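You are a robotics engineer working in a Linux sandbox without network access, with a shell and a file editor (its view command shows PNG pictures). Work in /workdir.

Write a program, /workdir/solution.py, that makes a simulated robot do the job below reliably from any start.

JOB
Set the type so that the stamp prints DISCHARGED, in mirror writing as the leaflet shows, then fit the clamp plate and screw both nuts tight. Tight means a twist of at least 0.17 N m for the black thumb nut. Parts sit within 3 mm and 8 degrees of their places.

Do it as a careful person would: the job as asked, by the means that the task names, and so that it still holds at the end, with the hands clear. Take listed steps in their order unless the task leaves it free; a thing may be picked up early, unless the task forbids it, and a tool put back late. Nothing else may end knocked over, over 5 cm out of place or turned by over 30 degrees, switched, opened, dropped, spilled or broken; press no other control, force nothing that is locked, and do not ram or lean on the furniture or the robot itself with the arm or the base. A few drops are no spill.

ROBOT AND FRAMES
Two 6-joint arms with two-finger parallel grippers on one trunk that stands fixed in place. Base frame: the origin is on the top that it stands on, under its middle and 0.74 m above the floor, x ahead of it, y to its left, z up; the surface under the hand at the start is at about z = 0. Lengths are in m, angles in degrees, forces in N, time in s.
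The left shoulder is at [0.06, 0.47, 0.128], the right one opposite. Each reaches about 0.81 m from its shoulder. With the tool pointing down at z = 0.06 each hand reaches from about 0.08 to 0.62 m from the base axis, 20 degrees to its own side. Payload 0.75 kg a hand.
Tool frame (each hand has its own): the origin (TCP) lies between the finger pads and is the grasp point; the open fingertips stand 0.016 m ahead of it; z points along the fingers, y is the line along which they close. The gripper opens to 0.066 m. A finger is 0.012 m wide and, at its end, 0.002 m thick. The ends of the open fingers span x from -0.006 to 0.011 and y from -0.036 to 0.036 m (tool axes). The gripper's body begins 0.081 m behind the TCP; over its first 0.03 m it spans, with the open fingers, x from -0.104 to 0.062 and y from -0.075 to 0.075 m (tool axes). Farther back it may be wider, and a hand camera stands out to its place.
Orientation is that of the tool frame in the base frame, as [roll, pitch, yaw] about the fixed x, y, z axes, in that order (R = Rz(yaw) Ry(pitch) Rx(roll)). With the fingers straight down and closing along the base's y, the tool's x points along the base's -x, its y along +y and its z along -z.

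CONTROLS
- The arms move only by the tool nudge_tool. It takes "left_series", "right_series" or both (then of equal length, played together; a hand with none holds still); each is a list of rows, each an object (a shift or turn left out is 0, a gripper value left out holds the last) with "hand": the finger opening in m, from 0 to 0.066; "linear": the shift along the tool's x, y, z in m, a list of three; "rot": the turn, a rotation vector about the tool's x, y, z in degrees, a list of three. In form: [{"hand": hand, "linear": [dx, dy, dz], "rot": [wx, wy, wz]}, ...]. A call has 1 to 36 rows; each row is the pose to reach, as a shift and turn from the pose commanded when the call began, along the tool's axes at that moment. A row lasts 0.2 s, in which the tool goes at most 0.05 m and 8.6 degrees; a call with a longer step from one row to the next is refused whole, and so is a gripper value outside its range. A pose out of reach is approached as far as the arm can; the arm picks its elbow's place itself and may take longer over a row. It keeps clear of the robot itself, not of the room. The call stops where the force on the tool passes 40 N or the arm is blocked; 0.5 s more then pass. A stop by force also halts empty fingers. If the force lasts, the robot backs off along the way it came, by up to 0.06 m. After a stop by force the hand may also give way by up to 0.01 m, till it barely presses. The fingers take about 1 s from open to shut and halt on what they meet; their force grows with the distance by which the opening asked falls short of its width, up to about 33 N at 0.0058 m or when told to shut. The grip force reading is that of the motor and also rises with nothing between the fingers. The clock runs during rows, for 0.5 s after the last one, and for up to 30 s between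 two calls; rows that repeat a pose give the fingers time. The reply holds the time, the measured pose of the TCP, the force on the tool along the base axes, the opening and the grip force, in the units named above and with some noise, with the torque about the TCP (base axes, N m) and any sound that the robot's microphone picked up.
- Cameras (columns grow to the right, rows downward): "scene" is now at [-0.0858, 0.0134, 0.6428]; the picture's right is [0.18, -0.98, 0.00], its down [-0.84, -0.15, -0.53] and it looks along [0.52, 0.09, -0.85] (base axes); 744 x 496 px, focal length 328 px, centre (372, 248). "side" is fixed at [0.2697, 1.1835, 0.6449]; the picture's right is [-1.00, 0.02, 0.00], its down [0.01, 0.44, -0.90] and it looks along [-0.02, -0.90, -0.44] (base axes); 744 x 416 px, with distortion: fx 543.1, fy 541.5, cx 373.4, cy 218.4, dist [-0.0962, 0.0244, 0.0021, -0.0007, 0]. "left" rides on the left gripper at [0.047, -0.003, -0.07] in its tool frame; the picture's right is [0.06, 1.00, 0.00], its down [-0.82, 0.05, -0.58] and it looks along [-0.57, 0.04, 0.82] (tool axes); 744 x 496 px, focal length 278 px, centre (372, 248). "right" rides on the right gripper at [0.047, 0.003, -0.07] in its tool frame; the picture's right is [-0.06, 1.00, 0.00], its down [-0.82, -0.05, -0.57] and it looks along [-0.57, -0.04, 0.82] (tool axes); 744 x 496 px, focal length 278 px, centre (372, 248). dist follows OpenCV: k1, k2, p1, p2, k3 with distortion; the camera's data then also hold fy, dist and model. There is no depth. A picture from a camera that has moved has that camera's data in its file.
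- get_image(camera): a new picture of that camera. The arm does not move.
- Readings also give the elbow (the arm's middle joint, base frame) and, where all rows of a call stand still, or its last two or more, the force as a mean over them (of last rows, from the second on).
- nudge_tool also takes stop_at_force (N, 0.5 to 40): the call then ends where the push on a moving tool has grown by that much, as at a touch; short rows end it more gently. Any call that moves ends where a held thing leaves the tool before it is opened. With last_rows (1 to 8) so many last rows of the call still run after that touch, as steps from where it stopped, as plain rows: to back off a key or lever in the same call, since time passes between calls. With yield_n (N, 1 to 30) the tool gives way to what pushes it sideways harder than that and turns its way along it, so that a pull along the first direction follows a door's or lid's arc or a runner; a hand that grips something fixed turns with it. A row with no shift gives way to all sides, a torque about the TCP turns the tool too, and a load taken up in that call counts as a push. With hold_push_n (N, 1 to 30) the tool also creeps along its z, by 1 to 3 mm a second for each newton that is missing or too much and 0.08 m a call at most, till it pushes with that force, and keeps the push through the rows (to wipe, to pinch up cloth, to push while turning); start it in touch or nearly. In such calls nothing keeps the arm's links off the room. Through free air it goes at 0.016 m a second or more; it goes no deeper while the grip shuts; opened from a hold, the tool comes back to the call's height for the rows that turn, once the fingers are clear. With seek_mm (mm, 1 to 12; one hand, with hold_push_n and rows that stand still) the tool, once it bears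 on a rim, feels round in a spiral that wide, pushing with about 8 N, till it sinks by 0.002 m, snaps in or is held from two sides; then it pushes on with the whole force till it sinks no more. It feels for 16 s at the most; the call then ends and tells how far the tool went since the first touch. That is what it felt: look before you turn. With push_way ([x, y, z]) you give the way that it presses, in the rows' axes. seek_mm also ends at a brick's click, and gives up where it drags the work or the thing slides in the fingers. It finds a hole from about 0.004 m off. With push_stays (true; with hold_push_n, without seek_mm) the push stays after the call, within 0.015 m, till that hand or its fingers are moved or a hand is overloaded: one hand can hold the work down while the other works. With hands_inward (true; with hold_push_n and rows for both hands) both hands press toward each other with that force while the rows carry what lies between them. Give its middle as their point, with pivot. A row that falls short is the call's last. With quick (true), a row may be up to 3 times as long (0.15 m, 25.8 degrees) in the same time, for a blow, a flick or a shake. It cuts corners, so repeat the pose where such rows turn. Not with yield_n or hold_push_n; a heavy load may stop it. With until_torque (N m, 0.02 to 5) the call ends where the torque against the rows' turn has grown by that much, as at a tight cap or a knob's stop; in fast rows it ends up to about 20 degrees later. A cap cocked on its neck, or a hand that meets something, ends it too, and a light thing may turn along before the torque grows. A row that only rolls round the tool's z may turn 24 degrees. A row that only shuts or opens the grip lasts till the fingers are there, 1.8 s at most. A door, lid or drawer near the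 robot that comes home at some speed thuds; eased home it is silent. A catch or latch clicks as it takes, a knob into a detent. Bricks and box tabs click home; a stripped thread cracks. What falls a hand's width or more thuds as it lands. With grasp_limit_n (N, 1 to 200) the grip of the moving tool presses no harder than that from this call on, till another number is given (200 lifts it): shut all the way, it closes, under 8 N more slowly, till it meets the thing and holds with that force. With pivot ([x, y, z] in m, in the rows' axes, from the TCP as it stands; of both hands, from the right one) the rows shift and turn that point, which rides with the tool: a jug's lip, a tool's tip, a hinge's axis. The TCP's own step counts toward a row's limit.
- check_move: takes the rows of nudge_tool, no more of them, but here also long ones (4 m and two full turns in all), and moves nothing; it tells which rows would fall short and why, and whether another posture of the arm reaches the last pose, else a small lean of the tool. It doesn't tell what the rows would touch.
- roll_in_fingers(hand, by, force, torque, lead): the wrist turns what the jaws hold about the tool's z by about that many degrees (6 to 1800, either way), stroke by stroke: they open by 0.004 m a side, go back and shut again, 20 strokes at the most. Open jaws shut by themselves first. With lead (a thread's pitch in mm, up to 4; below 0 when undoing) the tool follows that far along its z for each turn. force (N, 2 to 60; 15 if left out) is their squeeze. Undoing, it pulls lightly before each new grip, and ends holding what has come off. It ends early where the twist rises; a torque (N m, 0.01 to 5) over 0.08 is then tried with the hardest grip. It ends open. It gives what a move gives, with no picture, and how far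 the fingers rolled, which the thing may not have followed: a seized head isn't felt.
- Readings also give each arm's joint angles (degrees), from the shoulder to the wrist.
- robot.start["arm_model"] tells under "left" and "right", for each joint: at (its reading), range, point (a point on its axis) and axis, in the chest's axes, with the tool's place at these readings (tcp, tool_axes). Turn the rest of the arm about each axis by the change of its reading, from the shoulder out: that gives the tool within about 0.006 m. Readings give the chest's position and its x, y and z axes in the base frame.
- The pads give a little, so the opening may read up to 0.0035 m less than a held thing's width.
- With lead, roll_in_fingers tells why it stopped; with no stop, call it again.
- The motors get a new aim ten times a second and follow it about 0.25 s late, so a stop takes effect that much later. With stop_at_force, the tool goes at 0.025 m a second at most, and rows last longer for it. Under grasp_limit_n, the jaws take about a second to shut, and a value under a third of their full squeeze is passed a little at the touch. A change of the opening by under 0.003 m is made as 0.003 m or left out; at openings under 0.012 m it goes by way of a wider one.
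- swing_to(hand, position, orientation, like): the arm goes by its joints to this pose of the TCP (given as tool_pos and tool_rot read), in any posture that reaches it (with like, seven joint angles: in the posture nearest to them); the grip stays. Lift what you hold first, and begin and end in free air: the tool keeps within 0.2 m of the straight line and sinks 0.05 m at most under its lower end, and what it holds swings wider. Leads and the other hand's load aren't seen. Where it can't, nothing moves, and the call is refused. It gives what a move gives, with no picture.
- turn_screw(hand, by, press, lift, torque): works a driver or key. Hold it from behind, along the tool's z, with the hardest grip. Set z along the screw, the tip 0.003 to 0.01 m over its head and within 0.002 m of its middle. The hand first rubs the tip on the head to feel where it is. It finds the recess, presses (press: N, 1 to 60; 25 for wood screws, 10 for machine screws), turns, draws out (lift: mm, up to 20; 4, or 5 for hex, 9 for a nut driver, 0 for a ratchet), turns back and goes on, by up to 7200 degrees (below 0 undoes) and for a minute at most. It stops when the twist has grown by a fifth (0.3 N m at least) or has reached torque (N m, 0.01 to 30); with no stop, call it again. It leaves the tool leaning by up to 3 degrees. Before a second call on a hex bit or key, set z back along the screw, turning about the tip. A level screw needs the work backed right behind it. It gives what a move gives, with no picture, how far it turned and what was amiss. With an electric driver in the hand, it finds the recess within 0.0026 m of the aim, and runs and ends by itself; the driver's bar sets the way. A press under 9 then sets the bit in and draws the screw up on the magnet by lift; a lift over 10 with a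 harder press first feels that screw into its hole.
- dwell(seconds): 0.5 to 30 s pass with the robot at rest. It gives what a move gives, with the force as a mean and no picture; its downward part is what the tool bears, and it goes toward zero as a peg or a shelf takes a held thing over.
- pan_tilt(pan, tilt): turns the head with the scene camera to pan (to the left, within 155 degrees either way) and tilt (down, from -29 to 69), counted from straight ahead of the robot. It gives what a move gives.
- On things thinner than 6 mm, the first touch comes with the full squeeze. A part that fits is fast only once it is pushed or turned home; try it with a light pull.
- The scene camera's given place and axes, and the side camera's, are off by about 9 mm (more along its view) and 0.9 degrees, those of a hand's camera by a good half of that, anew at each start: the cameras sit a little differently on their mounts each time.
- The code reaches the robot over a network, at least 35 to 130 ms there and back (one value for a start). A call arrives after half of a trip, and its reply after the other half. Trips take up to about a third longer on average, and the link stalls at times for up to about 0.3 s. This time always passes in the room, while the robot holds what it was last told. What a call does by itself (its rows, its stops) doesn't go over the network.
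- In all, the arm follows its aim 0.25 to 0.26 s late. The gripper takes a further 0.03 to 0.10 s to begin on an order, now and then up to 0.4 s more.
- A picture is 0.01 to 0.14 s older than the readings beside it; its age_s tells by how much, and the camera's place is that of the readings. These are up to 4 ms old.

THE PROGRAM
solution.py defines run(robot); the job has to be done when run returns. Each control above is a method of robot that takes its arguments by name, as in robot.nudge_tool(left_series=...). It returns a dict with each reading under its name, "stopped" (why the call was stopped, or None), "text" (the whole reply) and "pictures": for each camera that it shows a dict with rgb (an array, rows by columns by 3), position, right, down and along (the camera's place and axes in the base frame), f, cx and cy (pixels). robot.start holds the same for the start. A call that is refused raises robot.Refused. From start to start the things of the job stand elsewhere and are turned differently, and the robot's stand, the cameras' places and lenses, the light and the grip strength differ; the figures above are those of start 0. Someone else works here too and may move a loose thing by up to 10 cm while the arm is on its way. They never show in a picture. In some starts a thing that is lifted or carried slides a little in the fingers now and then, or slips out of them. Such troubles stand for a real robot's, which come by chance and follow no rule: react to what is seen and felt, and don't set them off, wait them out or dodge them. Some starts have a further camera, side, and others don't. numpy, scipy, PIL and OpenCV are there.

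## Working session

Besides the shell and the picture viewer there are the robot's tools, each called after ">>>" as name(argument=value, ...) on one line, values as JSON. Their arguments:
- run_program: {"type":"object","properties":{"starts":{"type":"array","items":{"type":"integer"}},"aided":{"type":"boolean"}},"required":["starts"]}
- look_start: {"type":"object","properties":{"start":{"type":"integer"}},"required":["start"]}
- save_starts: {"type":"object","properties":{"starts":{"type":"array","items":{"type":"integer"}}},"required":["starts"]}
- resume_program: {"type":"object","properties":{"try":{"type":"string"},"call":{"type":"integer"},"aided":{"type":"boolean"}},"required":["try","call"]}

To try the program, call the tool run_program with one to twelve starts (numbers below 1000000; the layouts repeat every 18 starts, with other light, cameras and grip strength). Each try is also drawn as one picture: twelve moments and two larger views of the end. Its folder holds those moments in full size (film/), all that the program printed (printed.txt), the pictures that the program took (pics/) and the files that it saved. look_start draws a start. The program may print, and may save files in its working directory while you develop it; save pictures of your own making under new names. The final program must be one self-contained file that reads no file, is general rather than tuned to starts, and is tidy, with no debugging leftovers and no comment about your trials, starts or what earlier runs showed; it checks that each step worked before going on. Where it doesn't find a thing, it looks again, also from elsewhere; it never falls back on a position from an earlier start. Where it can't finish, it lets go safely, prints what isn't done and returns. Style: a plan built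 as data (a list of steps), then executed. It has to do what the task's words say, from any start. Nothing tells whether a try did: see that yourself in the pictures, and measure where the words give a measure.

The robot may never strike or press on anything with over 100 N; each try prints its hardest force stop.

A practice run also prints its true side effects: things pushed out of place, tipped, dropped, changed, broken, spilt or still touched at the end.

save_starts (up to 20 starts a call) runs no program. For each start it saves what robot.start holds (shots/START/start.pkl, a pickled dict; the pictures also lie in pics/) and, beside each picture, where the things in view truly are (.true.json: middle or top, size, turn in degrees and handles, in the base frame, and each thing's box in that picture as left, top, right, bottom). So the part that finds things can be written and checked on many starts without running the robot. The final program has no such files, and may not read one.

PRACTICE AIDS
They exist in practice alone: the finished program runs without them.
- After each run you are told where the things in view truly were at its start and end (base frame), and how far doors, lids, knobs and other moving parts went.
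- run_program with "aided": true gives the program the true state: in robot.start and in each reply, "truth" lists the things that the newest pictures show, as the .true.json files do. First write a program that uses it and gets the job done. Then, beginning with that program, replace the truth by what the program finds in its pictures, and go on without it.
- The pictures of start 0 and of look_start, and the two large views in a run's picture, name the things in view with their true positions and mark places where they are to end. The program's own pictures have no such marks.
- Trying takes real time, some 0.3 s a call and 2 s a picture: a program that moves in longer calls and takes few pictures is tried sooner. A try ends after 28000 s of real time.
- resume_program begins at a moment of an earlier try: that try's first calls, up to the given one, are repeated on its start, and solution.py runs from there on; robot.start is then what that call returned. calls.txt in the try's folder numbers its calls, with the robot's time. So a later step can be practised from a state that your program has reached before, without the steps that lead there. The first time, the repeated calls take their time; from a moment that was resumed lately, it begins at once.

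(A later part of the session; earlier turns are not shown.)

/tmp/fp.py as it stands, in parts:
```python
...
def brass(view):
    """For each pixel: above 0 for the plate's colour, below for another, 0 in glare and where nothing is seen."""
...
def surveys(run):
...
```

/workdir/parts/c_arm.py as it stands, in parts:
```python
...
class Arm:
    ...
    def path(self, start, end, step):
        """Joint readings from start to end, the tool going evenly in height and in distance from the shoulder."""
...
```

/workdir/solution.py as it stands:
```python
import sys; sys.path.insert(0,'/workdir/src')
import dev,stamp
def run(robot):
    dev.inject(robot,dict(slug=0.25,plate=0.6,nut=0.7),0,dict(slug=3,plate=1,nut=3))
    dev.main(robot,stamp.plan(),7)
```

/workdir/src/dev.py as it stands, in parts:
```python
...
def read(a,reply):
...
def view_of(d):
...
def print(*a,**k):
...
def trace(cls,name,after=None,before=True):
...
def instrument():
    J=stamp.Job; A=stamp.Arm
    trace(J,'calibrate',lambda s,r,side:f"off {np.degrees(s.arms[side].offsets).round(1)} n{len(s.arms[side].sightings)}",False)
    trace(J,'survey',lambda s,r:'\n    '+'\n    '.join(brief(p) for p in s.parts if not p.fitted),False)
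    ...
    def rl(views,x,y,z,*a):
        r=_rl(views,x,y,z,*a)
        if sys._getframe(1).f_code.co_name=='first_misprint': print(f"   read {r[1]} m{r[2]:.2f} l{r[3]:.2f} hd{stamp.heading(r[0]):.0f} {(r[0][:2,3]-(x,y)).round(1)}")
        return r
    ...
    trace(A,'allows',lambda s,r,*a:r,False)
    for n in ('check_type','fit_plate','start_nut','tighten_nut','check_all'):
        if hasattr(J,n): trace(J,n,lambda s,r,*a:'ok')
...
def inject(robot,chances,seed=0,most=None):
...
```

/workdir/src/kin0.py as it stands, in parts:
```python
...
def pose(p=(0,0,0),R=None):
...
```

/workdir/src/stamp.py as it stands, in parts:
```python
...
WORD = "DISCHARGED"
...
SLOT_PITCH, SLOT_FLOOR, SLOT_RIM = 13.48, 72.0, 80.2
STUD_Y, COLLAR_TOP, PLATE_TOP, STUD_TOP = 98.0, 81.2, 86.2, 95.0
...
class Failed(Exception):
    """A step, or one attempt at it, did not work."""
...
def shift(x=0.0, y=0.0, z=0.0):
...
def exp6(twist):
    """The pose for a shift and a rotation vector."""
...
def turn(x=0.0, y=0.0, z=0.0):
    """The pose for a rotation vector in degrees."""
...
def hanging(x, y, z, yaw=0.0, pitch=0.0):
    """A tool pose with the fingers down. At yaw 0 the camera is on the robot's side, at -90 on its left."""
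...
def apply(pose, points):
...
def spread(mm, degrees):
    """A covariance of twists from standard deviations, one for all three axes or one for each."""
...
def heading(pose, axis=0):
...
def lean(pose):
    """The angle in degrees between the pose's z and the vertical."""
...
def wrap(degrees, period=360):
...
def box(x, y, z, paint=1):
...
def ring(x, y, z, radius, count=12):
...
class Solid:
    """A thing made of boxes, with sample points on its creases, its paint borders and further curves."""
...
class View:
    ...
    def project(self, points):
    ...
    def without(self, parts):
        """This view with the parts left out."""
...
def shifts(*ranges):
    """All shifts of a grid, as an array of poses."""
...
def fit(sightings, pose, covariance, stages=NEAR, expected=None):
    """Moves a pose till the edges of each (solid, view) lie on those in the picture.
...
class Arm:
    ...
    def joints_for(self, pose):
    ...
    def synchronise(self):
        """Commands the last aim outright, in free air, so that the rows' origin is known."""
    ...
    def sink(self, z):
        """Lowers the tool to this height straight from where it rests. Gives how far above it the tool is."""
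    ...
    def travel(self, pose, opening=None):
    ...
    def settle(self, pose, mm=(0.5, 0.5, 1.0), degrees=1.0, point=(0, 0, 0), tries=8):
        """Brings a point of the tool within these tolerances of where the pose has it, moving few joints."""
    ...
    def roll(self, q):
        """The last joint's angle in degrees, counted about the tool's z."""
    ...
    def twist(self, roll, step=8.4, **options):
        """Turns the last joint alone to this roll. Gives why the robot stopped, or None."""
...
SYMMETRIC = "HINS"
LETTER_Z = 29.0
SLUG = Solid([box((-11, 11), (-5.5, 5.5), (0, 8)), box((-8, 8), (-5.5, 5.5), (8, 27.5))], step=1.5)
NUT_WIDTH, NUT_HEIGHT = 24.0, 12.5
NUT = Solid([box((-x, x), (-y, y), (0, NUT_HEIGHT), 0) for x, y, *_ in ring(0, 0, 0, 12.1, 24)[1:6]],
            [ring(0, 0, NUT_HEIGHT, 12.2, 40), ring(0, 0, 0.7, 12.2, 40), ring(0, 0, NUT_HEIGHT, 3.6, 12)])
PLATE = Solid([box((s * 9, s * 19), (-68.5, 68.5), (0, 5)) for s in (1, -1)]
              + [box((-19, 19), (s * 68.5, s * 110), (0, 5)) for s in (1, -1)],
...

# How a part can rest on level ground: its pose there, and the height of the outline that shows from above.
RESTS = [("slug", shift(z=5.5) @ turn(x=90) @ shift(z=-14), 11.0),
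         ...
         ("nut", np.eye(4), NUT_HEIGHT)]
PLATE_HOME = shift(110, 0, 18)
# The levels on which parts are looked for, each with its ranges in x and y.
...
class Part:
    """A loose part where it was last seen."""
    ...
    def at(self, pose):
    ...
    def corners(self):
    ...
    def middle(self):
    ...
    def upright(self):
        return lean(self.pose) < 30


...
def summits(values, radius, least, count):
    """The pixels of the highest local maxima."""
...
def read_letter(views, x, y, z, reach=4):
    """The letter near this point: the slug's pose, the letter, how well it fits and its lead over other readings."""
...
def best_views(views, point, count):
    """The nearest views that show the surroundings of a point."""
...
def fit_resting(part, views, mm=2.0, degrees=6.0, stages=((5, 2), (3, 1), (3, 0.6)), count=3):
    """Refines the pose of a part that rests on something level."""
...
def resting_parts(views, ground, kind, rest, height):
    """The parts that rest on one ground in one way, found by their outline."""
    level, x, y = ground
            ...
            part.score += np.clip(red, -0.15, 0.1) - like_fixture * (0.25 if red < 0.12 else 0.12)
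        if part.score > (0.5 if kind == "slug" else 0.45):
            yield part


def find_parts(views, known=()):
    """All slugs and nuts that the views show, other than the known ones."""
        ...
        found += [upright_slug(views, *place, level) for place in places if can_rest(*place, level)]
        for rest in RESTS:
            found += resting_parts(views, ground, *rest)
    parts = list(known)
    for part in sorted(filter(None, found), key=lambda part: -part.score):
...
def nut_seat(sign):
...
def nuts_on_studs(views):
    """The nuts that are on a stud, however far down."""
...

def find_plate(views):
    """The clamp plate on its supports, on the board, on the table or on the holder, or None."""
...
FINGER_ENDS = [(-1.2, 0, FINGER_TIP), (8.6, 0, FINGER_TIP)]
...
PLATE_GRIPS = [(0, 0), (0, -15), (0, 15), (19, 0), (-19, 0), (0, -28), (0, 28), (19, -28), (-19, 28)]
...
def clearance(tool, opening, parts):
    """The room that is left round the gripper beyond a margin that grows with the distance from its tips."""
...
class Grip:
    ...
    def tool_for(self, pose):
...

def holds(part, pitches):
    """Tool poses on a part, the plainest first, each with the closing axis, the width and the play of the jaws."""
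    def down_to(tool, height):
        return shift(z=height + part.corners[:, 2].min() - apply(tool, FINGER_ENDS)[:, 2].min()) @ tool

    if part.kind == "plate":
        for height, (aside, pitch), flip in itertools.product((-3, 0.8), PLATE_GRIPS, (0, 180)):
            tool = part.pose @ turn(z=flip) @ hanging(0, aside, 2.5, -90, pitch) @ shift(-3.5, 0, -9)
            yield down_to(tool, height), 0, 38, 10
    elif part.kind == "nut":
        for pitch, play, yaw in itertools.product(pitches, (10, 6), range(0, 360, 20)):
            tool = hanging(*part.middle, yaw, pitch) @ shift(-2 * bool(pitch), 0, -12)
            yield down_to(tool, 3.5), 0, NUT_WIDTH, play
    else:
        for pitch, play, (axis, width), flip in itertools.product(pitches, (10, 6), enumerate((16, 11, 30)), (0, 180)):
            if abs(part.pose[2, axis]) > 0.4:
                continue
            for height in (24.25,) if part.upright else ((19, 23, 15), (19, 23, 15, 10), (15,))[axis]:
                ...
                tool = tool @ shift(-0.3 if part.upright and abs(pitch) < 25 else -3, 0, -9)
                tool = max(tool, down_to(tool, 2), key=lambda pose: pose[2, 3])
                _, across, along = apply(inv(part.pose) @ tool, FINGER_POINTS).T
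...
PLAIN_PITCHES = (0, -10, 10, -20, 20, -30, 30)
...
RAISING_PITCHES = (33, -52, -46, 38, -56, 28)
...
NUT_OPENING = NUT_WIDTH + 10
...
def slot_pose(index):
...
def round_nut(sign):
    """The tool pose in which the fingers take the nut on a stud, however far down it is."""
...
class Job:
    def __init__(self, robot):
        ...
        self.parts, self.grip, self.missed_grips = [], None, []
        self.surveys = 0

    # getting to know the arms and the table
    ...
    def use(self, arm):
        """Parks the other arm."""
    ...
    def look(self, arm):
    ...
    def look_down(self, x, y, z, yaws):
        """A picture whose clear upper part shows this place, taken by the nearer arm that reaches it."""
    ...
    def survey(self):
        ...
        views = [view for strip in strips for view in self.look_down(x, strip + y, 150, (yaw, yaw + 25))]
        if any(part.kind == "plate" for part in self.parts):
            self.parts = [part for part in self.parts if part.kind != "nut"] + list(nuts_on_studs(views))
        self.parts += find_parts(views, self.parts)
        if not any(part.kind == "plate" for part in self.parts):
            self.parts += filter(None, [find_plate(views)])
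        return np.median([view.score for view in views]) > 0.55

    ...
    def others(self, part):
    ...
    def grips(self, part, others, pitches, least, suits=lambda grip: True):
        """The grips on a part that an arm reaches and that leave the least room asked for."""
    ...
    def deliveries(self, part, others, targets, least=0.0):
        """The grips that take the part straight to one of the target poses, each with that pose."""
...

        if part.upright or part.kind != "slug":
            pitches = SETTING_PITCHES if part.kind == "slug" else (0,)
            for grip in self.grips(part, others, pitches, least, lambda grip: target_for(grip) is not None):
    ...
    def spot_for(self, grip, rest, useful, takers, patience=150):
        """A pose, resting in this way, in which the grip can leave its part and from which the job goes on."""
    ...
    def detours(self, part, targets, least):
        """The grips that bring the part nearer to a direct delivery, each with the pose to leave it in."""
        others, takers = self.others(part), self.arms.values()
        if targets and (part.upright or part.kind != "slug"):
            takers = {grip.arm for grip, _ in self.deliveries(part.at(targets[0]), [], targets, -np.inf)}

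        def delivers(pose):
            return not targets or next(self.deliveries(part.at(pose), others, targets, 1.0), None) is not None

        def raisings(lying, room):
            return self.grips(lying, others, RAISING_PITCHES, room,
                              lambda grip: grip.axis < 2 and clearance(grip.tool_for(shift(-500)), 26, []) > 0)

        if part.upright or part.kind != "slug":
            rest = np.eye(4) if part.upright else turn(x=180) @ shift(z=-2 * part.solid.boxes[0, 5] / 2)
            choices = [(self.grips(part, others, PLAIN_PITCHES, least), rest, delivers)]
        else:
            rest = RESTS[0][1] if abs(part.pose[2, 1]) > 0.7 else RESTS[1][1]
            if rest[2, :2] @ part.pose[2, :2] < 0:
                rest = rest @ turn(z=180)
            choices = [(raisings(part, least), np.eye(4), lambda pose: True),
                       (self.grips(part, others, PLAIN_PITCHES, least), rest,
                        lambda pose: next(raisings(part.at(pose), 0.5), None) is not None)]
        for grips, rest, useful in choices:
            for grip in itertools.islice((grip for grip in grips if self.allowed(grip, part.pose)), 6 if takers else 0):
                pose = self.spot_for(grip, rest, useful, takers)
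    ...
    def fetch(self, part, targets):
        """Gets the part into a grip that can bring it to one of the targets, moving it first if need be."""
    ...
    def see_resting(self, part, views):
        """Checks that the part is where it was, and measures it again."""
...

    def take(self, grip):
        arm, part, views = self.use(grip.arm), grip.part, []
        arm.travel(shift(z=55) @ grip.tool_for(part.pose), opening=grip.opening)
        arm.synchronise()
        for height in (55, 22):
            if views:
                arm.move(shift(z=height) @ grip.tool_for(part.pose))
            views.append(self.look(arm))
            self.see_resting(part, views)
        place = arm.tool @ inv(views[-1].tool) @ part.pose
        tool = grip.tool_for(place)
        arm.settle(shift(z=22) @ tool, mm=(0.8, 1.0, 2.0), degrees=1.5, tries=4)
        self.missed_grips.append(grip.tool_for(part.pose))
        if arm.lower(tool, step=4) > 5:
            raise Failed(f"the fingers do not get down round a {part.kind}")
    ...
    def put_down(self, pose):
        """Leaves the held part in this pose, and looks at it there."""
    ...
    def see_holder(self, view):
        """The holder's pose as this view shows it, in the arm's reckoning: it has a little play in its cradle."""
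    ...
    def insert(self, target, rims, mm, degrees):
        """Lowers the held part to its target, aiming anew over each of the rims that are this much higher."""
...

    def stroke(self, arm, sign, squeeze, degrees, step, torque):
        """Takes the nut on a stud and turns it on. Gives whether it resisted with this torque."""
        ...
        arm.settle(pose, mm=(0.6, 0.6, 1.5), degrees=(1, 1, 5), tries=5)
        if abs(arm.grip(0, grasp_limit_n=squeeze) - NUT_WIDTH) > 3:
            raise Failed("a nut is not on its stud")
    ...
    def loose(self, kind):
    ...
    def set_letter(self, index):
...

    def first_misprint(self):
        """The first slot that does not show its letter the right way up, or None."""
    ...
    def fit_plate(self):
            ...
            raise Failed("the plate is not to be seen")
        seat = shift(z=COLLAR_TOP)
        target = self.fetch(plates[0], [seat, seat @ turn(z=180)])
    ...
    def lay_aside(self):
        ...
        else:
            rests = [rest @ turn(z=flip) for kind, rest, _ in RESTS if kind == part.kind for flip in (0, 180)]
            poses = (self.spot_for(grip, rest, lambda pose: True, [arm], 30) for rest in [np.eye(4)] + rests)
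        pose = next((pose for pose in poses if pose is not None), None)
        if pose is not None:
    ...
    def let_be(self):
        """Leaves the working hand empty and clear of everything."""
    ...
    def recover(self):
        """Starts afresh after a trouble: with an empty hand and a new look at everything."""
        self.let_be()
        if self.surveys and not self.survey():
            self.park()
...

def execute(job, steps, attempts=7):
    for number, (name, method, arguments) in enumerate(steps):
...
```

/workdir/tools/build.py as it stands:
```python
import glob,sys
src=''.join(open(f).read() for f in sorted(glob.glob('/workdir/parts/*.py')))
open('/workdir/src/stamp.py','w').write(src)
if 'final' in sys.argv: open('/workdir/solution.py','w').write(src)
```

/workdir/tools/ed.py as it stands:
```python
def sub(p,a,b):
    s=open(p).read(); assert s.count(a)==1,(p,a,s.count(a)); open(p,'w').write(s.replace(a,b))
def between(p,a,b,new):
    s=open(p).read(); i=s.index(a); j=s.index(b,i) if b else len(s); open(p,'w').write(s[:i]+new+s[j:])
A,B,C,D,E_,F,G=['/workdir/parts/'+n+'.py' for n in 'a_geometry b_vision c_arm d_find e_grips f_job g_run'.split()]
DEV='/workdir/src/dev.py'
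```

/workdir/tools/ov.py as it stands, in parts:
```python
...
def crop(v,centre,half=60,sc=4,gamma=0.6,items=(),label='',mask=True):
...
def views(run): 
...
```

View /workdir/v/lf.png

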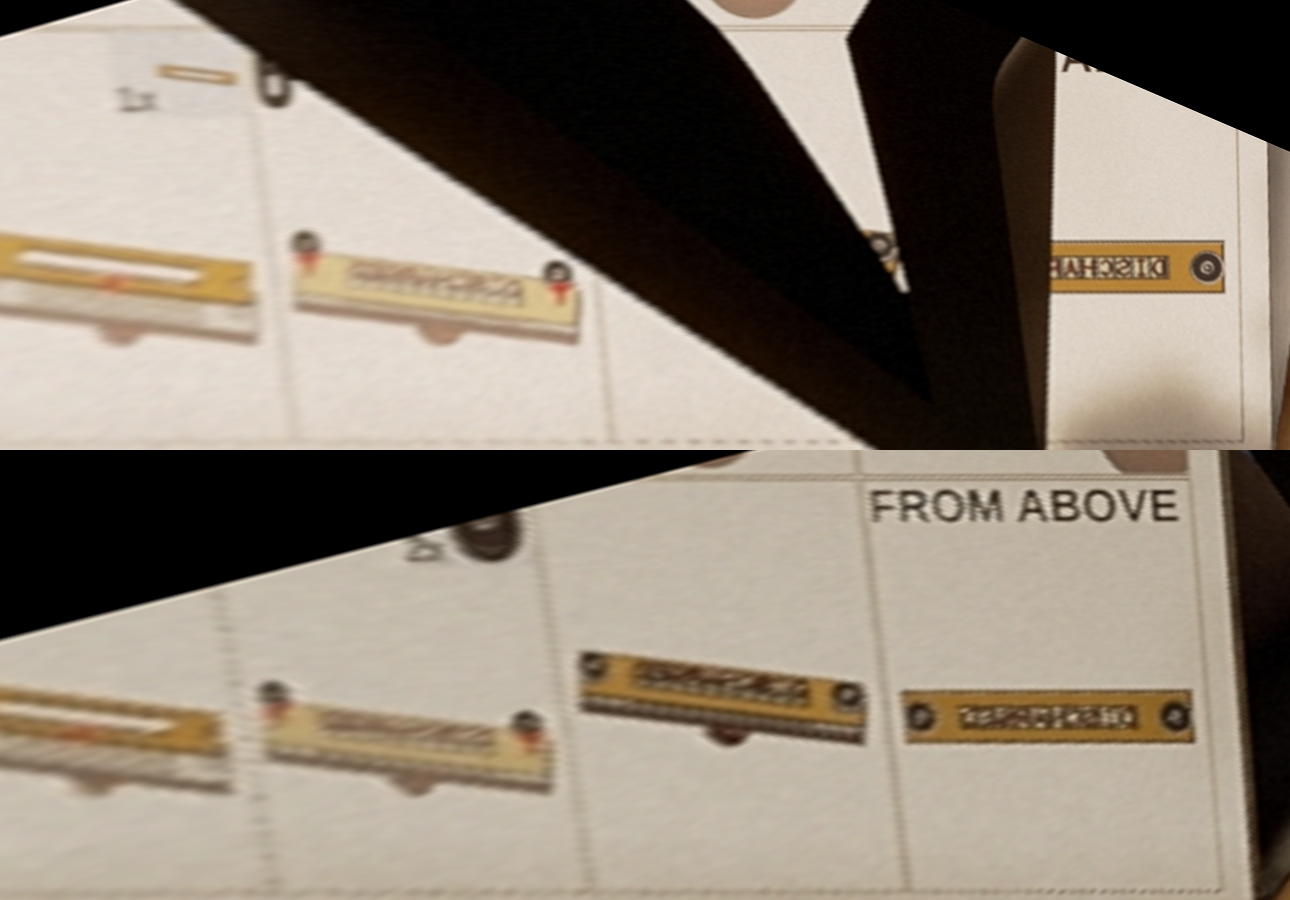

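```bash
cd /workdir && cat > /tmp/fn.py <<'E'
import sys; sys.path.insert(0,'/tmp')
from fp import *
def black(view):
    light = cv2.GaussianBlur(view.rgb.astype(np.float32), (0, 0), 0.7).max(2)
    ground = cv2.dilate(light, np.ones((41, 41)))
    ground = cv2.erode(ground, np.ones((41, 41)))
    return np.pad(((1.3*np.clip((0.55 - light / (ground + 10)) / 0.15, 0, 1)-0.3)*view.free)[1:-1,1:-1],1)
NP=np.array([(x,y,z,1) for z in (5,11) for x,y,*_ in ring(0,0,0,10.5,8)]+[(x,y,8,-0.7) for x,y,*_ in ring(0,0,0,16,10)]+[(x,y,z,-0.4) for z in (-1,16) for x,y,*_ in ring(0,0,0,11.5,8)],np.float32)
NUT2=Solid([box((-x, x), (-y, y), (3.5, NUT_HEIGHT), 0) for x, y, *_ in ring(0, 0, 0, 12.1, 24)[1:6]]+[box((-x, x), (-y, y), (0, 3.5), 0) for x, y, *_ in ring(0, 0, 0, 7.9, 12)[1:3]],
            [ring(0, 0, NUT_HEIGHT, 12.2, 40), ring(0, 0, 3.5, 12.2, 40), ring(0, 0, 0, 8, 28), ring(0, 0, NUT_HEIGHT, 3.6, 12)])
def best(maps, poses, count):
    merit = 0
    for view, colour in maps:
        to_camera = (inv(view.pose) @ poses).astype(np.float32)
        local = NP[:, :3] @ to_camera[:, :3, :3].transpose(0, 2, 1) + to_camera[:, None, :3, 3]
        pixels = np.clip(view.pixels(local) + 0.5, 0, view.size - 1).astype(int)
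        merit = merit + colour[pixels[..., 1], pixels[..., 0]] @ NP[:, 3]
    best.m=merit.max()/NP[:,3].clip(0).sum()/len(maps)
    return poses[np.argsort(-merit)[:count]]
def findn(views,known):
    chance = np.random.default_rng(0)
    maps=[(view,black(view.without(known))) for view in views]
    moves = shifts(np.arange(-200, 241, 5), np.arange(-450, 451, 5), (12, 85, 102))
    rough = best(maps,moves,10)
    out=[]; C=shift(z=8)
    for x,y in ((0,0),(180,0),(90,0),(-90,0),(0,90),(0,-90)):
        poses=rough@C@turn(x,y)@inv(C)
        for scale in np.geomspace(1, 0.1, 10):
            jolts = chance.normal(size=(60, 6)) * scale * (4, 4, 4, 0.4, 0.4, 0) * (chance.random((60, 6)) < 0.6)
            poses = best(maps,np.vstack([poses, (poses[:, None] @ [C@exp6(jolt)@inv(C) for jolt in jolts]).reshape(-1, 4, 4)]),10)
        p = Part("nut", poses[0]); p.coarse=p.pose; p.m=best.m
        p.pose, p.score, _ = fit([(NUT2, view) for view in best_views(views, p.middle, 6)], p.pose, spread(2, (8, 8, .1)))
        best(maps,p.pose[None],1); p.m2=best.m
        out.append(p)
    return out
def d2(p): return f"{apply(p,(0,0,6)).round(1)} z{p[:3,2].round(2)}"
if __name__=='__main__':
  ims=[]
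  S=[d for s in surveys('031_start137') for d in s if d['n']>950]
  for k in range(3):
        vs=[view_of(d) for d in S[14*k:14*k+14]]; t=time.time(); ps=findn(vs,[Part('nut',nut_seat(-1))])
        print(vs[0].n,f'{time.time()-t:.0f}s')
        for p in ps: print('  ',d2(p.coarse),f'm{p.m:.2f} ->',d2(p.pose),f's{p.score:.2f} m{p.m2:.2f}')
        p=max(ps,key=lambda p:p.score+p.m2)
        bv=best_views(vs,p.middle,3) or vs[:3]
        for v in (bv+bv)[:3:2]: ims.append(crop(v,np.clip(v.project(p.middle),0,v.size),45,3.5,0.7,[(NUT2,p.pose,G)],str(v.n),False))
  cv2.imwrite('/workdir/v/fp.png',np.vstack([np.hstack(ims[::2]),np.hstack(ims[1::2])]))
E
OMP_NUM_THREADS=1 python /tmp/fn.py
```

```text
953 3s
   [ 55.  -89.   18.7] z[-1.    0.03  0.02] m0.65 -> [ 54.8 -86.3  21.8] z[-0.98  0.15  0.13] s0.44 m0.54
   [ 55.  -88.9  18.4] z[-1.    0.07  0.  ] m0.65 -> [ 54.8 -86.4  21.7] z[-0.98  0.15  0.13] s0.45 m0.56
   [ 51.2 -88.   17.5] z[ 1.   -0.03  0.01] m0.65 -> [ 52.  -86.6  21.9] z[ 0.98 -0.18  0.  ] s0.62 m0.55
   [ 54.5 -90.2  18.6] z[-1.    0.09 -0.04] m0.67 -> [ 54.8 -86.5  21.8] z[-0.98  0.16  0.12] s0.44 m0.54
   [ 50.8 -91.1  19.5] z[ 1.   -0.04 -0.01] m0.66 -> [ 52.  -87.2  21.7] z[ 0.98 -0.19  0.01] s0.57 m0.55
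   [ 54.8 -91.3  19.4] z[-1.    0.04  0.02] m0.66 -> [ 54.8 -87.4  21.4] z[-0.98  0.17  0.12] s0.44 m0.59
984 3s
   [ 52.1 -85.6  23.4] z[ 1.   -0.05  0.02] m0.52 -> [ 51.6 -85.9  22.8] z[ 0.99 -0.16 -0.01] s0.41 m0.45
   [ 52.4 -86.   23.4] z[ 1.   -0.05  0.03] m0.53 -> [ 51.6 -85.9  22.7] z[ 0.99 -0.15 -0.02] s0.41 m0.45
   [ 51.7 -87.7  21.1] z[ 0.84 -0.53  0.09] m0.50 -> [ 51.7 -86.5  22.4] z[ 0.98 -0.19  0.  ] s0.48 m0.41
   [ 55.  -89.3  21.3] z[-0.85  0.52 -0.06] m0.50 -> [ 54.6 -88.8  22.4] z[-0.93  0.37  0.03] s0.33 m0.37
   [ 52.7 -85.   22.9] z[ 1.   -0.06  0.07] m0.51 -> [ 51.7 -85.9  22.8] z[ 0.99 -0.16 -0.01] s0.40 m0.43
   [ 56.7 -85.2  23.2] z[-1.    0.02 -0.05] m0.51 -> [ 55.2 -86.2  22.8] z[-0.99  0.11  0.05] s0.37 m0.43
1015 3s
   [ 55.5 -87.6  18.6] z[-1.   0.1 -0. ] m0.56 -> [ 55.7 -86.3  21.8] z[-0.98  0.18 -0.01] s0.38 m0.44
   [ 54.9 -88.5  19.4] z[-0.99  0.13  0.06] m0.57 -> [ 55.7 -86.4  22. ] z[-0.98  0.18 -0.  ] s0.38 m0.48
   [ 50.7 -86.1  16.2] z[ 0.85 -0.32  0.42] m0.57 -> [ 53.2 -85.   18.4] z[ 0.85 -0.2   0.49] s0.31 m0.36
   [ 55.2 -87.   19.4] z[-0.99  0.1   0.06] m0.57 -> [ 55.4 -85.7  21.5] z[-0.98  0.2   0.02] s0.35 m0.46
   [-3.7  1.9 20.5] z[ 0.92  0.   -0.39] m0.80 -> [-3.7  1.9 20.5] z[ 0.92  0.   -0.39] s0.00 m0.80
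   [ 54.3 -90.8  19.9] z[-0.99  0.07  0.08] m0.57 -> [ 53.5 -91.2  20.1] z[-0.99  0.03  0.11] s0.28 m0.45
```

View /workdir/v/fp.png

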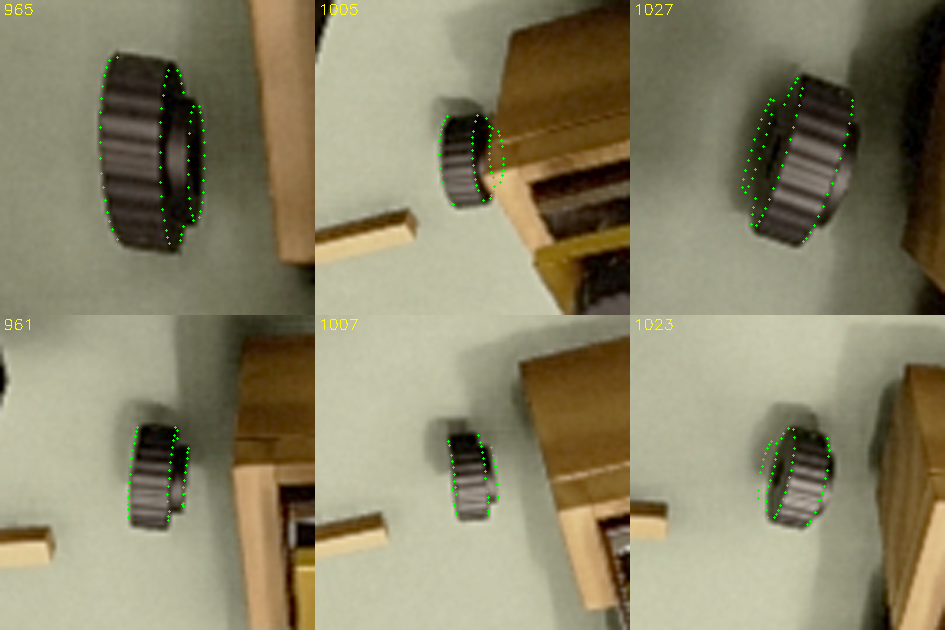

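```bash
cd /workdir && cat > /tmp/fl.py <<'E'
import sys; sys.path.insert(0,'/tmp')
from fn import *
import re
BOSS=Solid([],[ring(0,0,NUT_HEIGHT,8,32)])
FL=shift(z=12.5)@turn(x=180)
def sc(pose,vs,solid):
    p=Part('nut',pose); p.solid=solid; return fit_resting(p,vs)
for run in sorted(glob.glob('/workdir/runs/03[01]_*')+glob.glob('/workdir/runs/029_*')):
    run=run.split('/')[-1]; R,V=views(run); T=open(f'/workdir/runs/{run}/trace.txt').read(); out=run[4:]
    for m in re.finditer(r'\[(\d+)\] see_resting -> <nut None \[([^\]]*)\].*\n.*\[(\d+)\] see_resting -> <nut',T):
        p=np.array(m[2].split(),float); pose=shift(*p-(0,0,6.25))
        close=[view_of(V[min(V,key=lambda n:abs(n-int(m[k])))]) for k in (1,3)]
        S=[view_of(d) for d in [d for d in V.values() if d['tag']=='survey' and d['n']<int(m[1])][-12:]]
        out+=' |'
        for vs in (S,close):
            o,a,b=sc(pose,vs,NUT),sc(pose,vs,NUT2),sc(pose@FL,vs,NUT2)
            out+=f' {o.score*100:.0f}/{a.score*100:.0f}/{b.score*100:.0f}'
    print(out)
E
OMP_NUM_THREADS=1 python /tmp/fl.py
```

```text
start20 | 74/75/47 61/59/30 | 74/73/42 58/60/32
start28 | 74/76/46 59/53/25 | 70/67/36 52/51/27 | 7/7/14 59/54/27
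start30 | 72/76/47 58/54/29 | 2/2/1 59/60/36 | 71/70/46 51/49/29
start32 | 69/76/47 55/56/26 | 66/69/43 31/31/20
start33 | 71/69/39 54/48/25 | 73/71/36 59/58/33
start34 | 76/79/50 51/45/20 | 57/58/34 56/55/32
start107 | 72/70/43 59/55/26 | 59/62/35 43/42/22
start109 | 73/72/42 44/44/26 | 74/76/47 59/61/31
start111 | 74/76/46 63/63/30 | 73/76/33 58/61/33
start112 | 67/71/46 61/62/32 | 69/73/39 60/58/28 | 7/7/1 47/47/27
start114 | 71/73/46 63/66/33 | 78/75/42 53/47/26
start116 | 73/77/44 56/55/29 | 74/73/42 57/54/30
start126
start131 | 69/73/50 66/62/28 | 68/78/46 57/59/28 | 67/69/40 53/54/28 | 72/71/44 67/67/35 | 69/72/47 58/58/30
start133 | 75/76/45 52/54/29 | 77/79/51 54/50/27 | 73/73/45 64/59/31 | 78/79/49 58/53/28
start135 | 64/71/49 52/50/25 | 69/71/38 61/61/28 | 69/71/46 52/46/23 | 66/67/41 50/47/22 | 49/49/53 48/53/44
start137 | 74/77/38 59/55/30 | 65/65/41 54/51/27 | 69/72/42 60/58/21 | 2/2/2 54/51/27 | 71/74/32 63/60/31
start139 | 54/56/29 61/59/34 | 78/79/39 59/61/34 | 78/78/40 49/51/10 | 72/66/72 59/55/49 | 68/60/76 62/64/56
```

```bash
cd /workdir && cp -r parts /tmp/parts_before_drop
python - <<'E'
import sys; sys.path.insert(0,'tools')
from ed import *
between(D,"NUT_WIDTH, NUT_HEIGHT =","PLATE = Solid",'''NUT_WIDTH, NUT_HEIGHT, NUT_BOSS = 24.0, 12.5, 3.5
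NUT = Solid([box((-x, x), (-y, y), (NUT_BOSS, NUT_HEIGHT), 0) for x, y, *_ in ring(0, 0, 0, 12.1, 24)[1:6]]
            + [box((-x, x), (-y, y), (0, NUT_BOSS), 0) for x, y, *_ in ring(0, 0, 0, 7.9)[1:3]],
            [ring(0, 0, NUT_HEIGHT, 12.2, 40), ring(0, 0, NUT_BOSS, 12.2, 40), ring(0, 0, 0, 8, 28),
             ring(0, 0, NUT_HEIGHT, 3.6)])
''')
between(D,"# How a part can rest on level ground","PLATE_HOME =",'''# The poses in which a part that is not upright rests on level ground.
ON_SIDE, ON_EDGE = shift(z=5.5) @ turn(x=90) @ shift(z=-14), shift(z=10) @ turn(y=98.7) @ shift(z=-14)
ON_RIM, UPSIDE_DOWN = shift(z=12.2) @ turn(x=90) @ shift(z=-8), shift(z=NUT_HEIGHT) @ turn(x=180)
RESTS = {"slug": [rest @ turn(z=spin) for rest in (ON_SIDE, ON_EDGE) for spin in (0, 180)],
         "nut": [ON_RIM @ turn(z=spin) for spin in range(0, 360, 45)]}
''')
sub(D,"return lean(self.pose) < 30","return lean(self.pose) < 20")
sub(D,'''    """The parts that rest on one ground in one way, found by their outline."""''','''    """The parts that rest on one ground in one way, found by their outline at this height."""''')
sub(D,'''        if part.score > (0.5 if kind == "slug" else 0.45):
            yield part
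''','''        if kind == "slug" and part.score > 0.5:
            yield part
        if kind == "nut" and part.score > 0.45:
            flipped = fit_resting(part.at(part.pose @ UPSIDE_DOWN), views)
            part.pose = flipped.pose if flipped.score > part.score - 0.08 else part.pose
            yield part
''')
sub(D,'''        for rest in RESTS:
            found += resting_parts(views, ground, *rest)
''','''        for rest in (("slug", ON_SIDE, 11), ("slug", ON_EDGE, 18), ("nut", np.eye(4), NUT_HEIGHT)):
            found += resting_parts(views, ground, *rest)
''')
between(D,"def find_plate(views):",None,'''def brass(rgb):
    """How surely each pixel is brass, from 0 to 1. Glare counts neither way."""
    red, green, blue = np.moveaxis(rgb, 2, 0)
    return np.clip(((green - blue) / (red + 12) - 0.33) / 0.12, ColourSearch.EVEN * (green > 245), 1)


def black(rgb):
    """How surely each pixel belongs to something small and black, from 0 to 1."""
    around = cv2.morphologyEx(rgb.max(2), cv2.MORPH_CLOSE, np.ones((41, 41)))
    return np.clip((0.55 - rgb.max(2) / (around + 10)) / 0.15, 0, 1)


class ColourSearch:
    """Finds a part however it lies: points on it have its colour in all views, points round it have not."""
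    EVEN = 0.23

    def __init__(self, kind, views, colour, inside, outside):
        self.kind, self.views, self.chance = kind, views, np.random.default_rng(0)
        self.probes = np.float32(inside + outside)
        self.weights = np.r_[np.ones(len(inside)), np.full(len(outside), -0.6)] / len(inside) / max(len(views), 1)
        self.maps = [(colour(cv2.GaussianBlur(np.float32(view.rgb), (0, 0), 0.7)) - self.EVEN)
                     * np.pad(view.free[1:-1, 1:-1], 1) for view in views]

    def merits(self, poses):
        total = np.zeros(len(poses))
        for view, colour in zip(self.views, self.maps):
            to_camera = np.float32(inv(view.pose) @ poses)
            local = self.probes @ to_camera[:, :3, :3].transpose(0, 2, 1) + to_camera[:, None, :3, 3]
            pixels = np.clip(view.pixels(local) + 0.5, 0, view.size - 1).astype(int)
            total += colour[pixels[..., 1], pixels[..., 0]] @ self.weights
        return total

    def best(self, poses):
        return poses[np.argsort(-self.merits(poses))[:15]]

    def climb(self, poses, mm, degrees):
        """The best pose near these, by ever smaller jolts."""
        for scale in np.geomspace(1, 0.1, 12):
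            twists = self.chance.normal(0, scale, (60, 6)) * np.sqrt(np.diag(spread(mm, degrees)))
            jolts = [np.eye(4), *map(exp6, twists * (self.chance.random((60, 6)) < 0.6))]
            poses = self.best((poses[:, None] @ jolts).reshape(-1, 4, 4))
        return poses[0]

    def choose(self, guesses, degrees):
        """The part at the guess that its edges bear out best, or None."""
        parts = [Part(self.kind, guess) for guess in guesses]
        for part in parts:
            sightings = [(part.solid, view) for view in best_views(self.views, part.middle, 6)]
            part.pose, part.score, _ = fit(sightings, part.pose, spread(3, degrees))
        merits = self.merits(np.reshape([part.pose for part in parts], (-1, 4, 4)))
        likely = [(part.score + merit, part) for part, merit in zip(parts, merits) if part.score > 0.45 and merit > 0.1]
        return max(likely, key=lambda found: found[0], default=(0, None))[1]


def levelled(part, views, within):
    """The part fitted as resting upright, if it leans by less than this."""
    if part is None or lean(part.pose) > within:
        return part
    pose = turn(z=heading(part.pose))
    return fit_resting(part.at(shift(*part.middle - part.at(pose).middle) @ pose), views, degrees=2, count=5)


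def find_plate(views):
    """The clamp plate, or None."""
    def points(xs, ys):
        return list(itertools.product(xs, ys, (2.5,)))

    search = ColourSearch("plate", views, brass,
                          points((-15, 15), range(-105, 106, 21)) + points((0,), (-107, -86, -74, 74, 86, 107)),
                          points((-24, 24), range(-100, 101, 25)) + points((-12, 0, 12), (-115, 115))
                          + points((0,), range(-60, 61, 24)))
    moves = shifts(np.arange(-200, 241, 10), np.arange(-400, 401, 20), (12, 35, 60, 80, 100))
    rough = search.best(np.vstack([search.best(moves @ turn(z=yaw)) for yaw in range(0, 180, 10)]))
    poses = [search.climb(rough @ turn(y=roll), 8, (3, 12, 3)) for roll in (0, -35, 35, -70, 70)]
    poses = [pose if pose[2, 2] > 0 else pose @ shift(z=5) @ turn(y=180) for pose in poses]
    return levelled(search.choose([*poses, PLATE_HOME], (1.5, 8, 1.5)), views, 7)


def find_stray_nut(views, known):
    """A further nut that stands on its rim, leans or lies on the stamp, or None."""
    def points(radius, heights):
        return [(x, y, z) for z in heights for x, y, *_ in ring(0, 0, 0, radius, 8)]

    views = [view.without(part for part in known if part.kind == "nut") for view in views]
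    search = ColourSearch("nut", views, black, points(10.5, (5, 11)), points(16, (8,)) + points(11.5, (-1, 16)))
    xs, ys, poses = np.arange(-200, 241, 5), np.arange(-450, 451, 5), []
    for z in (12, PLATE_TOP, SLOT_FLOOR + LETTER_Z):
        merits = search.merits(shifts(xs, ys, z)).reshape(len(ys), len(xs))
        for (column, row), tilt in itertools.product(summits(merits, 4, 0.1, 3), shifts_and_tilts()):
            pass
''')
s=open(D).read(); i=s.index("        for (column, row), tilt in itertools.product(summits(merits")
open(D,'w').write(s[:i]+'''        for column, row in summits(merits, 4, 0.1, 3):
            tilts = [turn(x, y) for x, y in ((0, 0), (180, 0), (90, 0), (-90, 0), (0, 90), (0, -90))]
            poses += [search.climb(shift(xs[column], ys[row], z + 8) @ tilt[None] @ shift(z=-8), 4, 20) for tilt in tilts]
    return levelled(search.choose(poses, (8, 8, 0.1)), views, 20)
''')

between(E_,"def holds(part, pitches):","    else:\n        for pitch, play, (axis",'''def holds(part, pitches):
    """Tool poses on a part, the plainest first, each with the closing axis, the width and the play of the jaws."""
    def down_to(tool, z):
        return shift(z=z - apply(tool, FINGER_ENDS)[:, 2].min()) @ tool

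    ground = part.corners[:, 2].min()
    if part.kind == "plate":
        for height, (aside, pitch), flip in itertools.product((-3, 0.8), PLATE_GRIPS, (0, 180)):
            tool = turn(z=flip) @ hanging(0, aside, 2.5, -90, pitch) @ shift(-3.5, 0, -9)
            yield part.pose @ down_to(tool, height), 0, 38, 10
    elif part.kind == "nut":
        flat = abs(part.pose[2, 2]) > 0.94
        yaws = range(0, 360, 20) if flat else heading(part.pose, 2) + np.array([0, 180])
        for pitch, play, yaw in itertools.product(pitches, (10, 6), yaws):
            tool = hanging(*apply(part.pose, (0, 0, 8)), yaw, pitch) @ shift(-3 * bool(pitch), 0, -12)
            yield down_to(tool, ground + (3.5 if part.upright else 2)) if flat else tool, 0, NUT_WIDTH, play
''')
sub(E_,"tool = max(tool, down_to(tool, 2), key","tool = max(tool, down_to(tool, ground + 2), key")

sub(F,"self.surveys = 0\n","self.surveys, self.type_read = 0, False\n")
sub(F,'''        if any(part.kind == "plate" for part in self.parts):
            self.parts = [part for part in self.parts if part.kind != "nut"] + list(nuts_on_studs(views))
        self.parts += find_parts(views, self.parts)
        if not any(part.kind == "plate" for part in self.parts):
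            self.parts += filter(None, [find_plate(views)])
''','''        plate_on = any(part.kind == "plate" for part in self.parts)
        if plate_on:
            self.parts = [part for part in self.parts if part.kind != "nut"] + list(nuts_on_studs(views))
        self.parts += find_parts(views, self.parts)
        if not plate_on:
            self.parts += filter(None, [find_plate(views)])
        elif sum(part.kind == "nut" for part in self.parts) < 2:
            self.parts += filter(None, [find_stray_nut(views, self.parts)])
''')
sub(F,'''        if part.upright or part.kind != "slug":
            pitches = SETTING''','''        if part.upright or part.kind == "plate":
            pitches = SETTING''')
between(F,'''        others, takers = self.others(part), self.arms.values()
''','''        for grips, rest, useful in choices:''','''        others, takers = self.others(part), self.arms.values()

        def delivers(pose):
            return not targets or next(self.deliveries(part.at(pose), others, targets, 1.0), None) is not None

        def tippings(lying, rest, room):
            def suits(grip):
                return grip.axis < 2 and clearance(grip.tool_for(shift(-500) @ rest), grip.width + 10, []) > 0

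            return self.grips(lying, others, RAISING_PITCHES, room, suits)

        if part.upright or part.kind == "plate":
            if targets:
                takers = {grip.arm for grip, _ in self.deliveries(part.at(targets[0]), [], targets, -np.inf)}
            choices = [(self.grips(part, others, PLAIN_PITCHES, least), np.eye(4), delivers)]
        elif lean(part.pose) > 140:
            choices = [(tippings(part, rest, least), rest, lambda pose: True) for rest in RESTS[part.kind]]
        else:
            rest = max(RESTS[part.kind], key=lambda rest: rest[2, :3] @ part.pose[2, :3])
            choices = [(tippings(part, np.eye(4), least), np.eye(4), lambda pose: True),
                       (self.grips(part, others, PLAIN_PITCHES, least), rest,
                        lambda pose: next(tippings(part.at(pose), np.eye(4), 0.5), None) is not None)]
''')
between(F,"    def take(self, grip):","        self.missed_grips.append(",'''    def take(self, grip):
        arm, part, views = self.use(grip.arm), grip.part, []
        up = part.pose[:3, 2] if part.kind == "plate" else np.array([0, 0, 1])
        arm.travel(shift(*55 * up) @ grip.tool_for(part.pose), opening=grip.opening)
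        arm.synchronise()
        for height in (55, 22):
            if views:
                arm.move(shift(*height * up) @ grip.tool_for(part.pose))
            views.append(self.look(arm))
            self.see_resting(part, views)
        place = arm.tool @ inv(views[-1].tool) @ part.pose
        tool = grip.tool_for(place)
        arm.settle(shift(*22 * up) @ tool, mm=(0.8, 1.0, 2.0), degrees=1.5, tries=4)
''')
between(F,"    def stroke(self, arm, sign","        if abs(arm.grip(0, grasp_limit_n=squeeze)",'''    def straddle(self, arm, pose, opening):
        """Brings the open fingers down round something on the holder."""
        self.use(arm).travel(shift(z=30) @ pose, opening=opening)
        arm.settle(shift(z=22) @ pose, mm=(1, 1, 2), degrees=2, tries=4)
        if arm.sink(pose[2, 3]) > 4:
            raise Failed("the fingers do not get down to the holder")

    def centre(self, arm, pose):
        """Centres the open fingers on a place on the holder."""
        if arm.adrift:
            arm.synchronise()
        move = apply(self.see_holder(self.look(arm)), pose[:3, 3]) - pose[:3, 3]
        arm.settle(shift(*move) @ pose, mm=(0.6, 0.6, 1.5), degrees=(1, 1, 5), tries=5)

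    def straighten(self, index):
        """Closes the jaws gently at a slot, so that a slug that leans there drops back in."""
        slot = slot_pose(index)
        for grip, _ in itertools.islice(self.deliveries(Part("slug", slot), [], [slot], -np.inf), 1):
            self.straddle(grip.arm, grip.tool_for(slot), 45)
            self.centre(grip.arm, grip.tool_for(slot))
            grip.arm.grip(0, grasp_limit_n=12)
            grip.arm.grip(45, grasp_limit_n=200)
            grip.arm.move(shift(z=45) @ grip.arm.tool, step=8)

    def stroke(self, arm, sign, squeeze, degrees, step, torque):
        """Takes the nut on a stud and turns it on. Gives whether it resisted with this torque."""
        pose = round_nut(sign)
        pose = pose @ turn(z=-degrees / 2 - arm.roll(arm.joints_for(pose)))
        if norm(arm.tool[:3, 3] - pose[:3, 3]) > 10:
            self.straddle(arm, pose, NUT_OPENING)
        arm.twist(-degrees / 2)
        self.centre(arm, pose)
''')
between(F,"    def first_misprint(self):","        seat = shift(z=COLLAR_TOP)",'''    def misprints(self):
        """The slots that do not show their letter the right way up."""
        unread = list(range(len(WORD)))
        for x, z, yaw in ((0, 155, -90), (-25, 170, -45), (20, 185, -110)):
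            views = [view for y in (-45, 0, 45) for view in self.look_down(x, y, z, (yaw, yaw + 25))]
            for index in list(unread):
                slot = slot_pose(index)
                pose, letter, match, _ = read_letter(views, *slot[:2, 3], SLOT_FLOOR + LETTER_Z)
                turned = wrap(heading(pose), 180 if letter in SYMMETRIC else 360)
                if match > 0.56 and letter == WORD[index] and abs(turned) < 10 and norm((pose - slot)[:2, 3]) < 2.6:
                    unread.remove(index)
            if not unread:
                break
        return unread

    def check_type(self):
        """Reads the type. From a slot on that straightening does not put right, it is taken out and set again."""
        for index in range(len(WORD)):
            self.set_letter(index)
        wrong = self.misprints()
        for index in wrong:
            self.straighten(index)
        wrong = wrong and self.misprints()
        if wrong:
            for part in self.parts:
                part.fitted = part.fitted and part.middle[1] < slot_pose(wrong[0] - 0.5)[1, 3]
            raise Failed(f"letter {wrong[0] + 1} does not read as it should")
        self.type_read = True

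    def fit_plate(self):
        """Sets the plate on the studs. After a trouble the type is uncovered and read again first."""
        plates = self.loose("plate")
        if not plates:
            raise Failed("the plate is not to be seen")
        if plates[0].middle[2] > 60:
            self.put_down(self.fetch(plates[0], [PLATE_HOME, PLATE_HOME @ turn(z=180)]))
        if not self.type_read:
            self.check_type()
''')
sub(F,'''            rests = [rest @ turn(z=flip) for kind, rest, _ in RESTS if kind == part.kind for flip in (0, 180)]
            poses = (self.spot_for(grip, rest, lambda pose: True, [arm], 30) for rest in [np.eye(4)] + rests)
''','''            poses = (self.spot_for(grip, rest, lambda pose: True, [arm], 30) for rest in [np.eye(4), *RESTS[part.kind]])
''')
sub(F,'''        self.let_be()
        if self.surveys and''','''        self.type_read = False
        self.let_be()
        if self.surveys and''')
sub(G,"attempts=7","attempts=10")
sub(DEV,"=='first_misprint'","=='misprints'")
sub(DEV,"('check_type',","('straighten','check_type',")
E
python tools/build.py; awk 'length>120' src/stamp.py; grep -n "RESTS" tools/*.py parts/*.py; sed -n 1,60p tools/harness.py
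```

```text
            poses += [search.climb(shift(xs[column], ys[row], z + 8) @ tilt[None] @ shift(z=-8), 4, 20) for tilt in tilts]
tools/harness.py:28:                rest=RESTS[0][1] if abs(t['tilt']-90)<4 else RESTS[1][1]
parts/d_find.py:42:RESTS = {"slug": [rest @ turn(z=spin) for rest in (ON_SIDE, ON_EDGE) for spin in (0, 180)],
parts/f_job.py:182:            choices = [(tippings(part, rest, least), rest, lambda pose: True) for rest in RESTS[part.kind]]
parts/f_job.py:184:            rest = max(RESTS[part.kind], key=lambda rest: rest[2, :3] @ part.pose[2, :3])
parts/f_job.py:529:            poses = (self.spot_for(grip, rest, lambda pose: True, [arm], 30) for rest in [np.eye(4), *RESTS[part.kind]])
import sys,json,pickle,time; sys.path[:0]=['/workdir/src','/workdir/tools']
import numpy as np, stamp
from stamp import *
import dev
from builtins import print
class Fake:
    class Refused(Exception): pass
    def __init__(s,st): s.start=st
def layout(s):
    th={}
    for c in ['scene','left','right','side']:
        try: d=json.load(open(f'/workdir/shots/{s}/pics/000_{c}.true.json'))
        except: continue
        for t in d['things']: th[(t['name'],tuple(t['centre']))]=t
    return list(th.values())
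def make(s,seed=0):
    rng=np.random.default_rng(seed+s)
    st=pickle.load(open(f'/workdir/shots/{s}/start.pkl','rb')); job=Job(Fake(st)); T=layout(s)
    H=next(np.array(t['centre'])*(1e3,1e3,0) for t in T if 'holder' in t['name'])
    for a in job.arms.values():
        a.base=shift(*-H); a.offsets=np.radians(rng.normal(0,1.5,6))*(seed>0)
    for t in T:
        c=np.array(t['centre'])*1e3-H; g=10*(t['foot_top_z'][0]>0.005)
        if 'slug' in t['name']:
            L=t['name'].split()[1].upper()
            if t['tilt']<30: p=Part('slug',shift(c[0],c[1],t['foot_top_z'][0]*1e3)@turn(z=t['yaw']+90),L)
            else:
                rest=RESTS[0][1] if abs(t['tilt']-90)<4 else RESTS[1][1]
                p=Part('slug',shift(c[0],c[1],g)@turn(z=t['yaw']+90+180*(seed%2))@rest,None)
            p.true=L; job.parts.append(p)
        elif 'nut' in t['name']: job.parts.append(Part('nut',shift(c[0],c[1],t['foot_top_z'][0]*1e3)))
    job.parts.append(Part('plate',PLATE_HOME.copy()))
    for L,(x,y) in (('N',(45,-180)),('T',(-55,180))):
        if not any(p.letter==L for p in job.parts): job.parts.append(Part('slug',shift(x,y,10),L))
    return job,H
LOG=[]
def pitch(t): return 180-lean(t)
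def take(job,grip):
    job.grip=grip; t=grip.tool_for(grip.part.pose)
    LOG.append(f"{grip.arm.side[0]}{pitch(t):.0f}/{clearance(t,grip.opening,job.others(grip.part)):.0f}"+('' if grip.opening-grip.width==10 else 'n'))
def put_down(job,pose):
    p=job.grip.part; was=p.upright; p.pose=pose; job.grip=None; LOG.append('>' if was or not p.upright else '^')
    if p.upright and p.kind=='slug': p.letter=getattr(p,'true',p.letter)
def insert(job,target,*a): job.grip.part.pose=target
Job.take=take; Job.put_down=put_down; Job.insert=insert; Job.use=lambda j,a:a; Arm.allows=lambda a,*p:True
Job.let_go=lambda j:setattr(j,'grip',None); Job.look=lambda j,a:None; Job.see_seated=lambda *a:True
def start_nut(job,sign):
    nut=sorted(job.loose("nut"), key=lambda nut: -sign * nut.middle[1])[0]
    job.fetch(nut,[shift(0, sign * STUD_Y, STUD_TOP) @ turn(z=yaw) for yaw in range(0, 360, 20)])
    nut.pose,nut.fitted=nut_seat(sign),True; job.grip=None
    LOG.append(''.join(a.side[0] for a in job.arms.values() if a.reaches(round_nut(sign))).upper())
if __name__=='__main__':
  seed=int(sys.argv[1])
  for s in [int(a) for a in sys.argv[2:]] or range(18):
    job,H=make(s,seed); out=f'{s:2d} {H[:2].round()} '; T0=time.process_time(); n=0
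    for name,f,a in [(L,Job.set_letter,(i,)) for i,L in enumerate(WORD)]+[('P',Job.fit_plate,()),('n',start_nut,(-1,)),('n',start_nut,(1,))]:
        LOG.clear(); t0=time.process_time()
        try: f(job,*a)
        except Failed as e: LOG.append(f'FAIL({e})')
        dt=time.process_time()-t0; n+=sum('/' in l for l in LOG)
```

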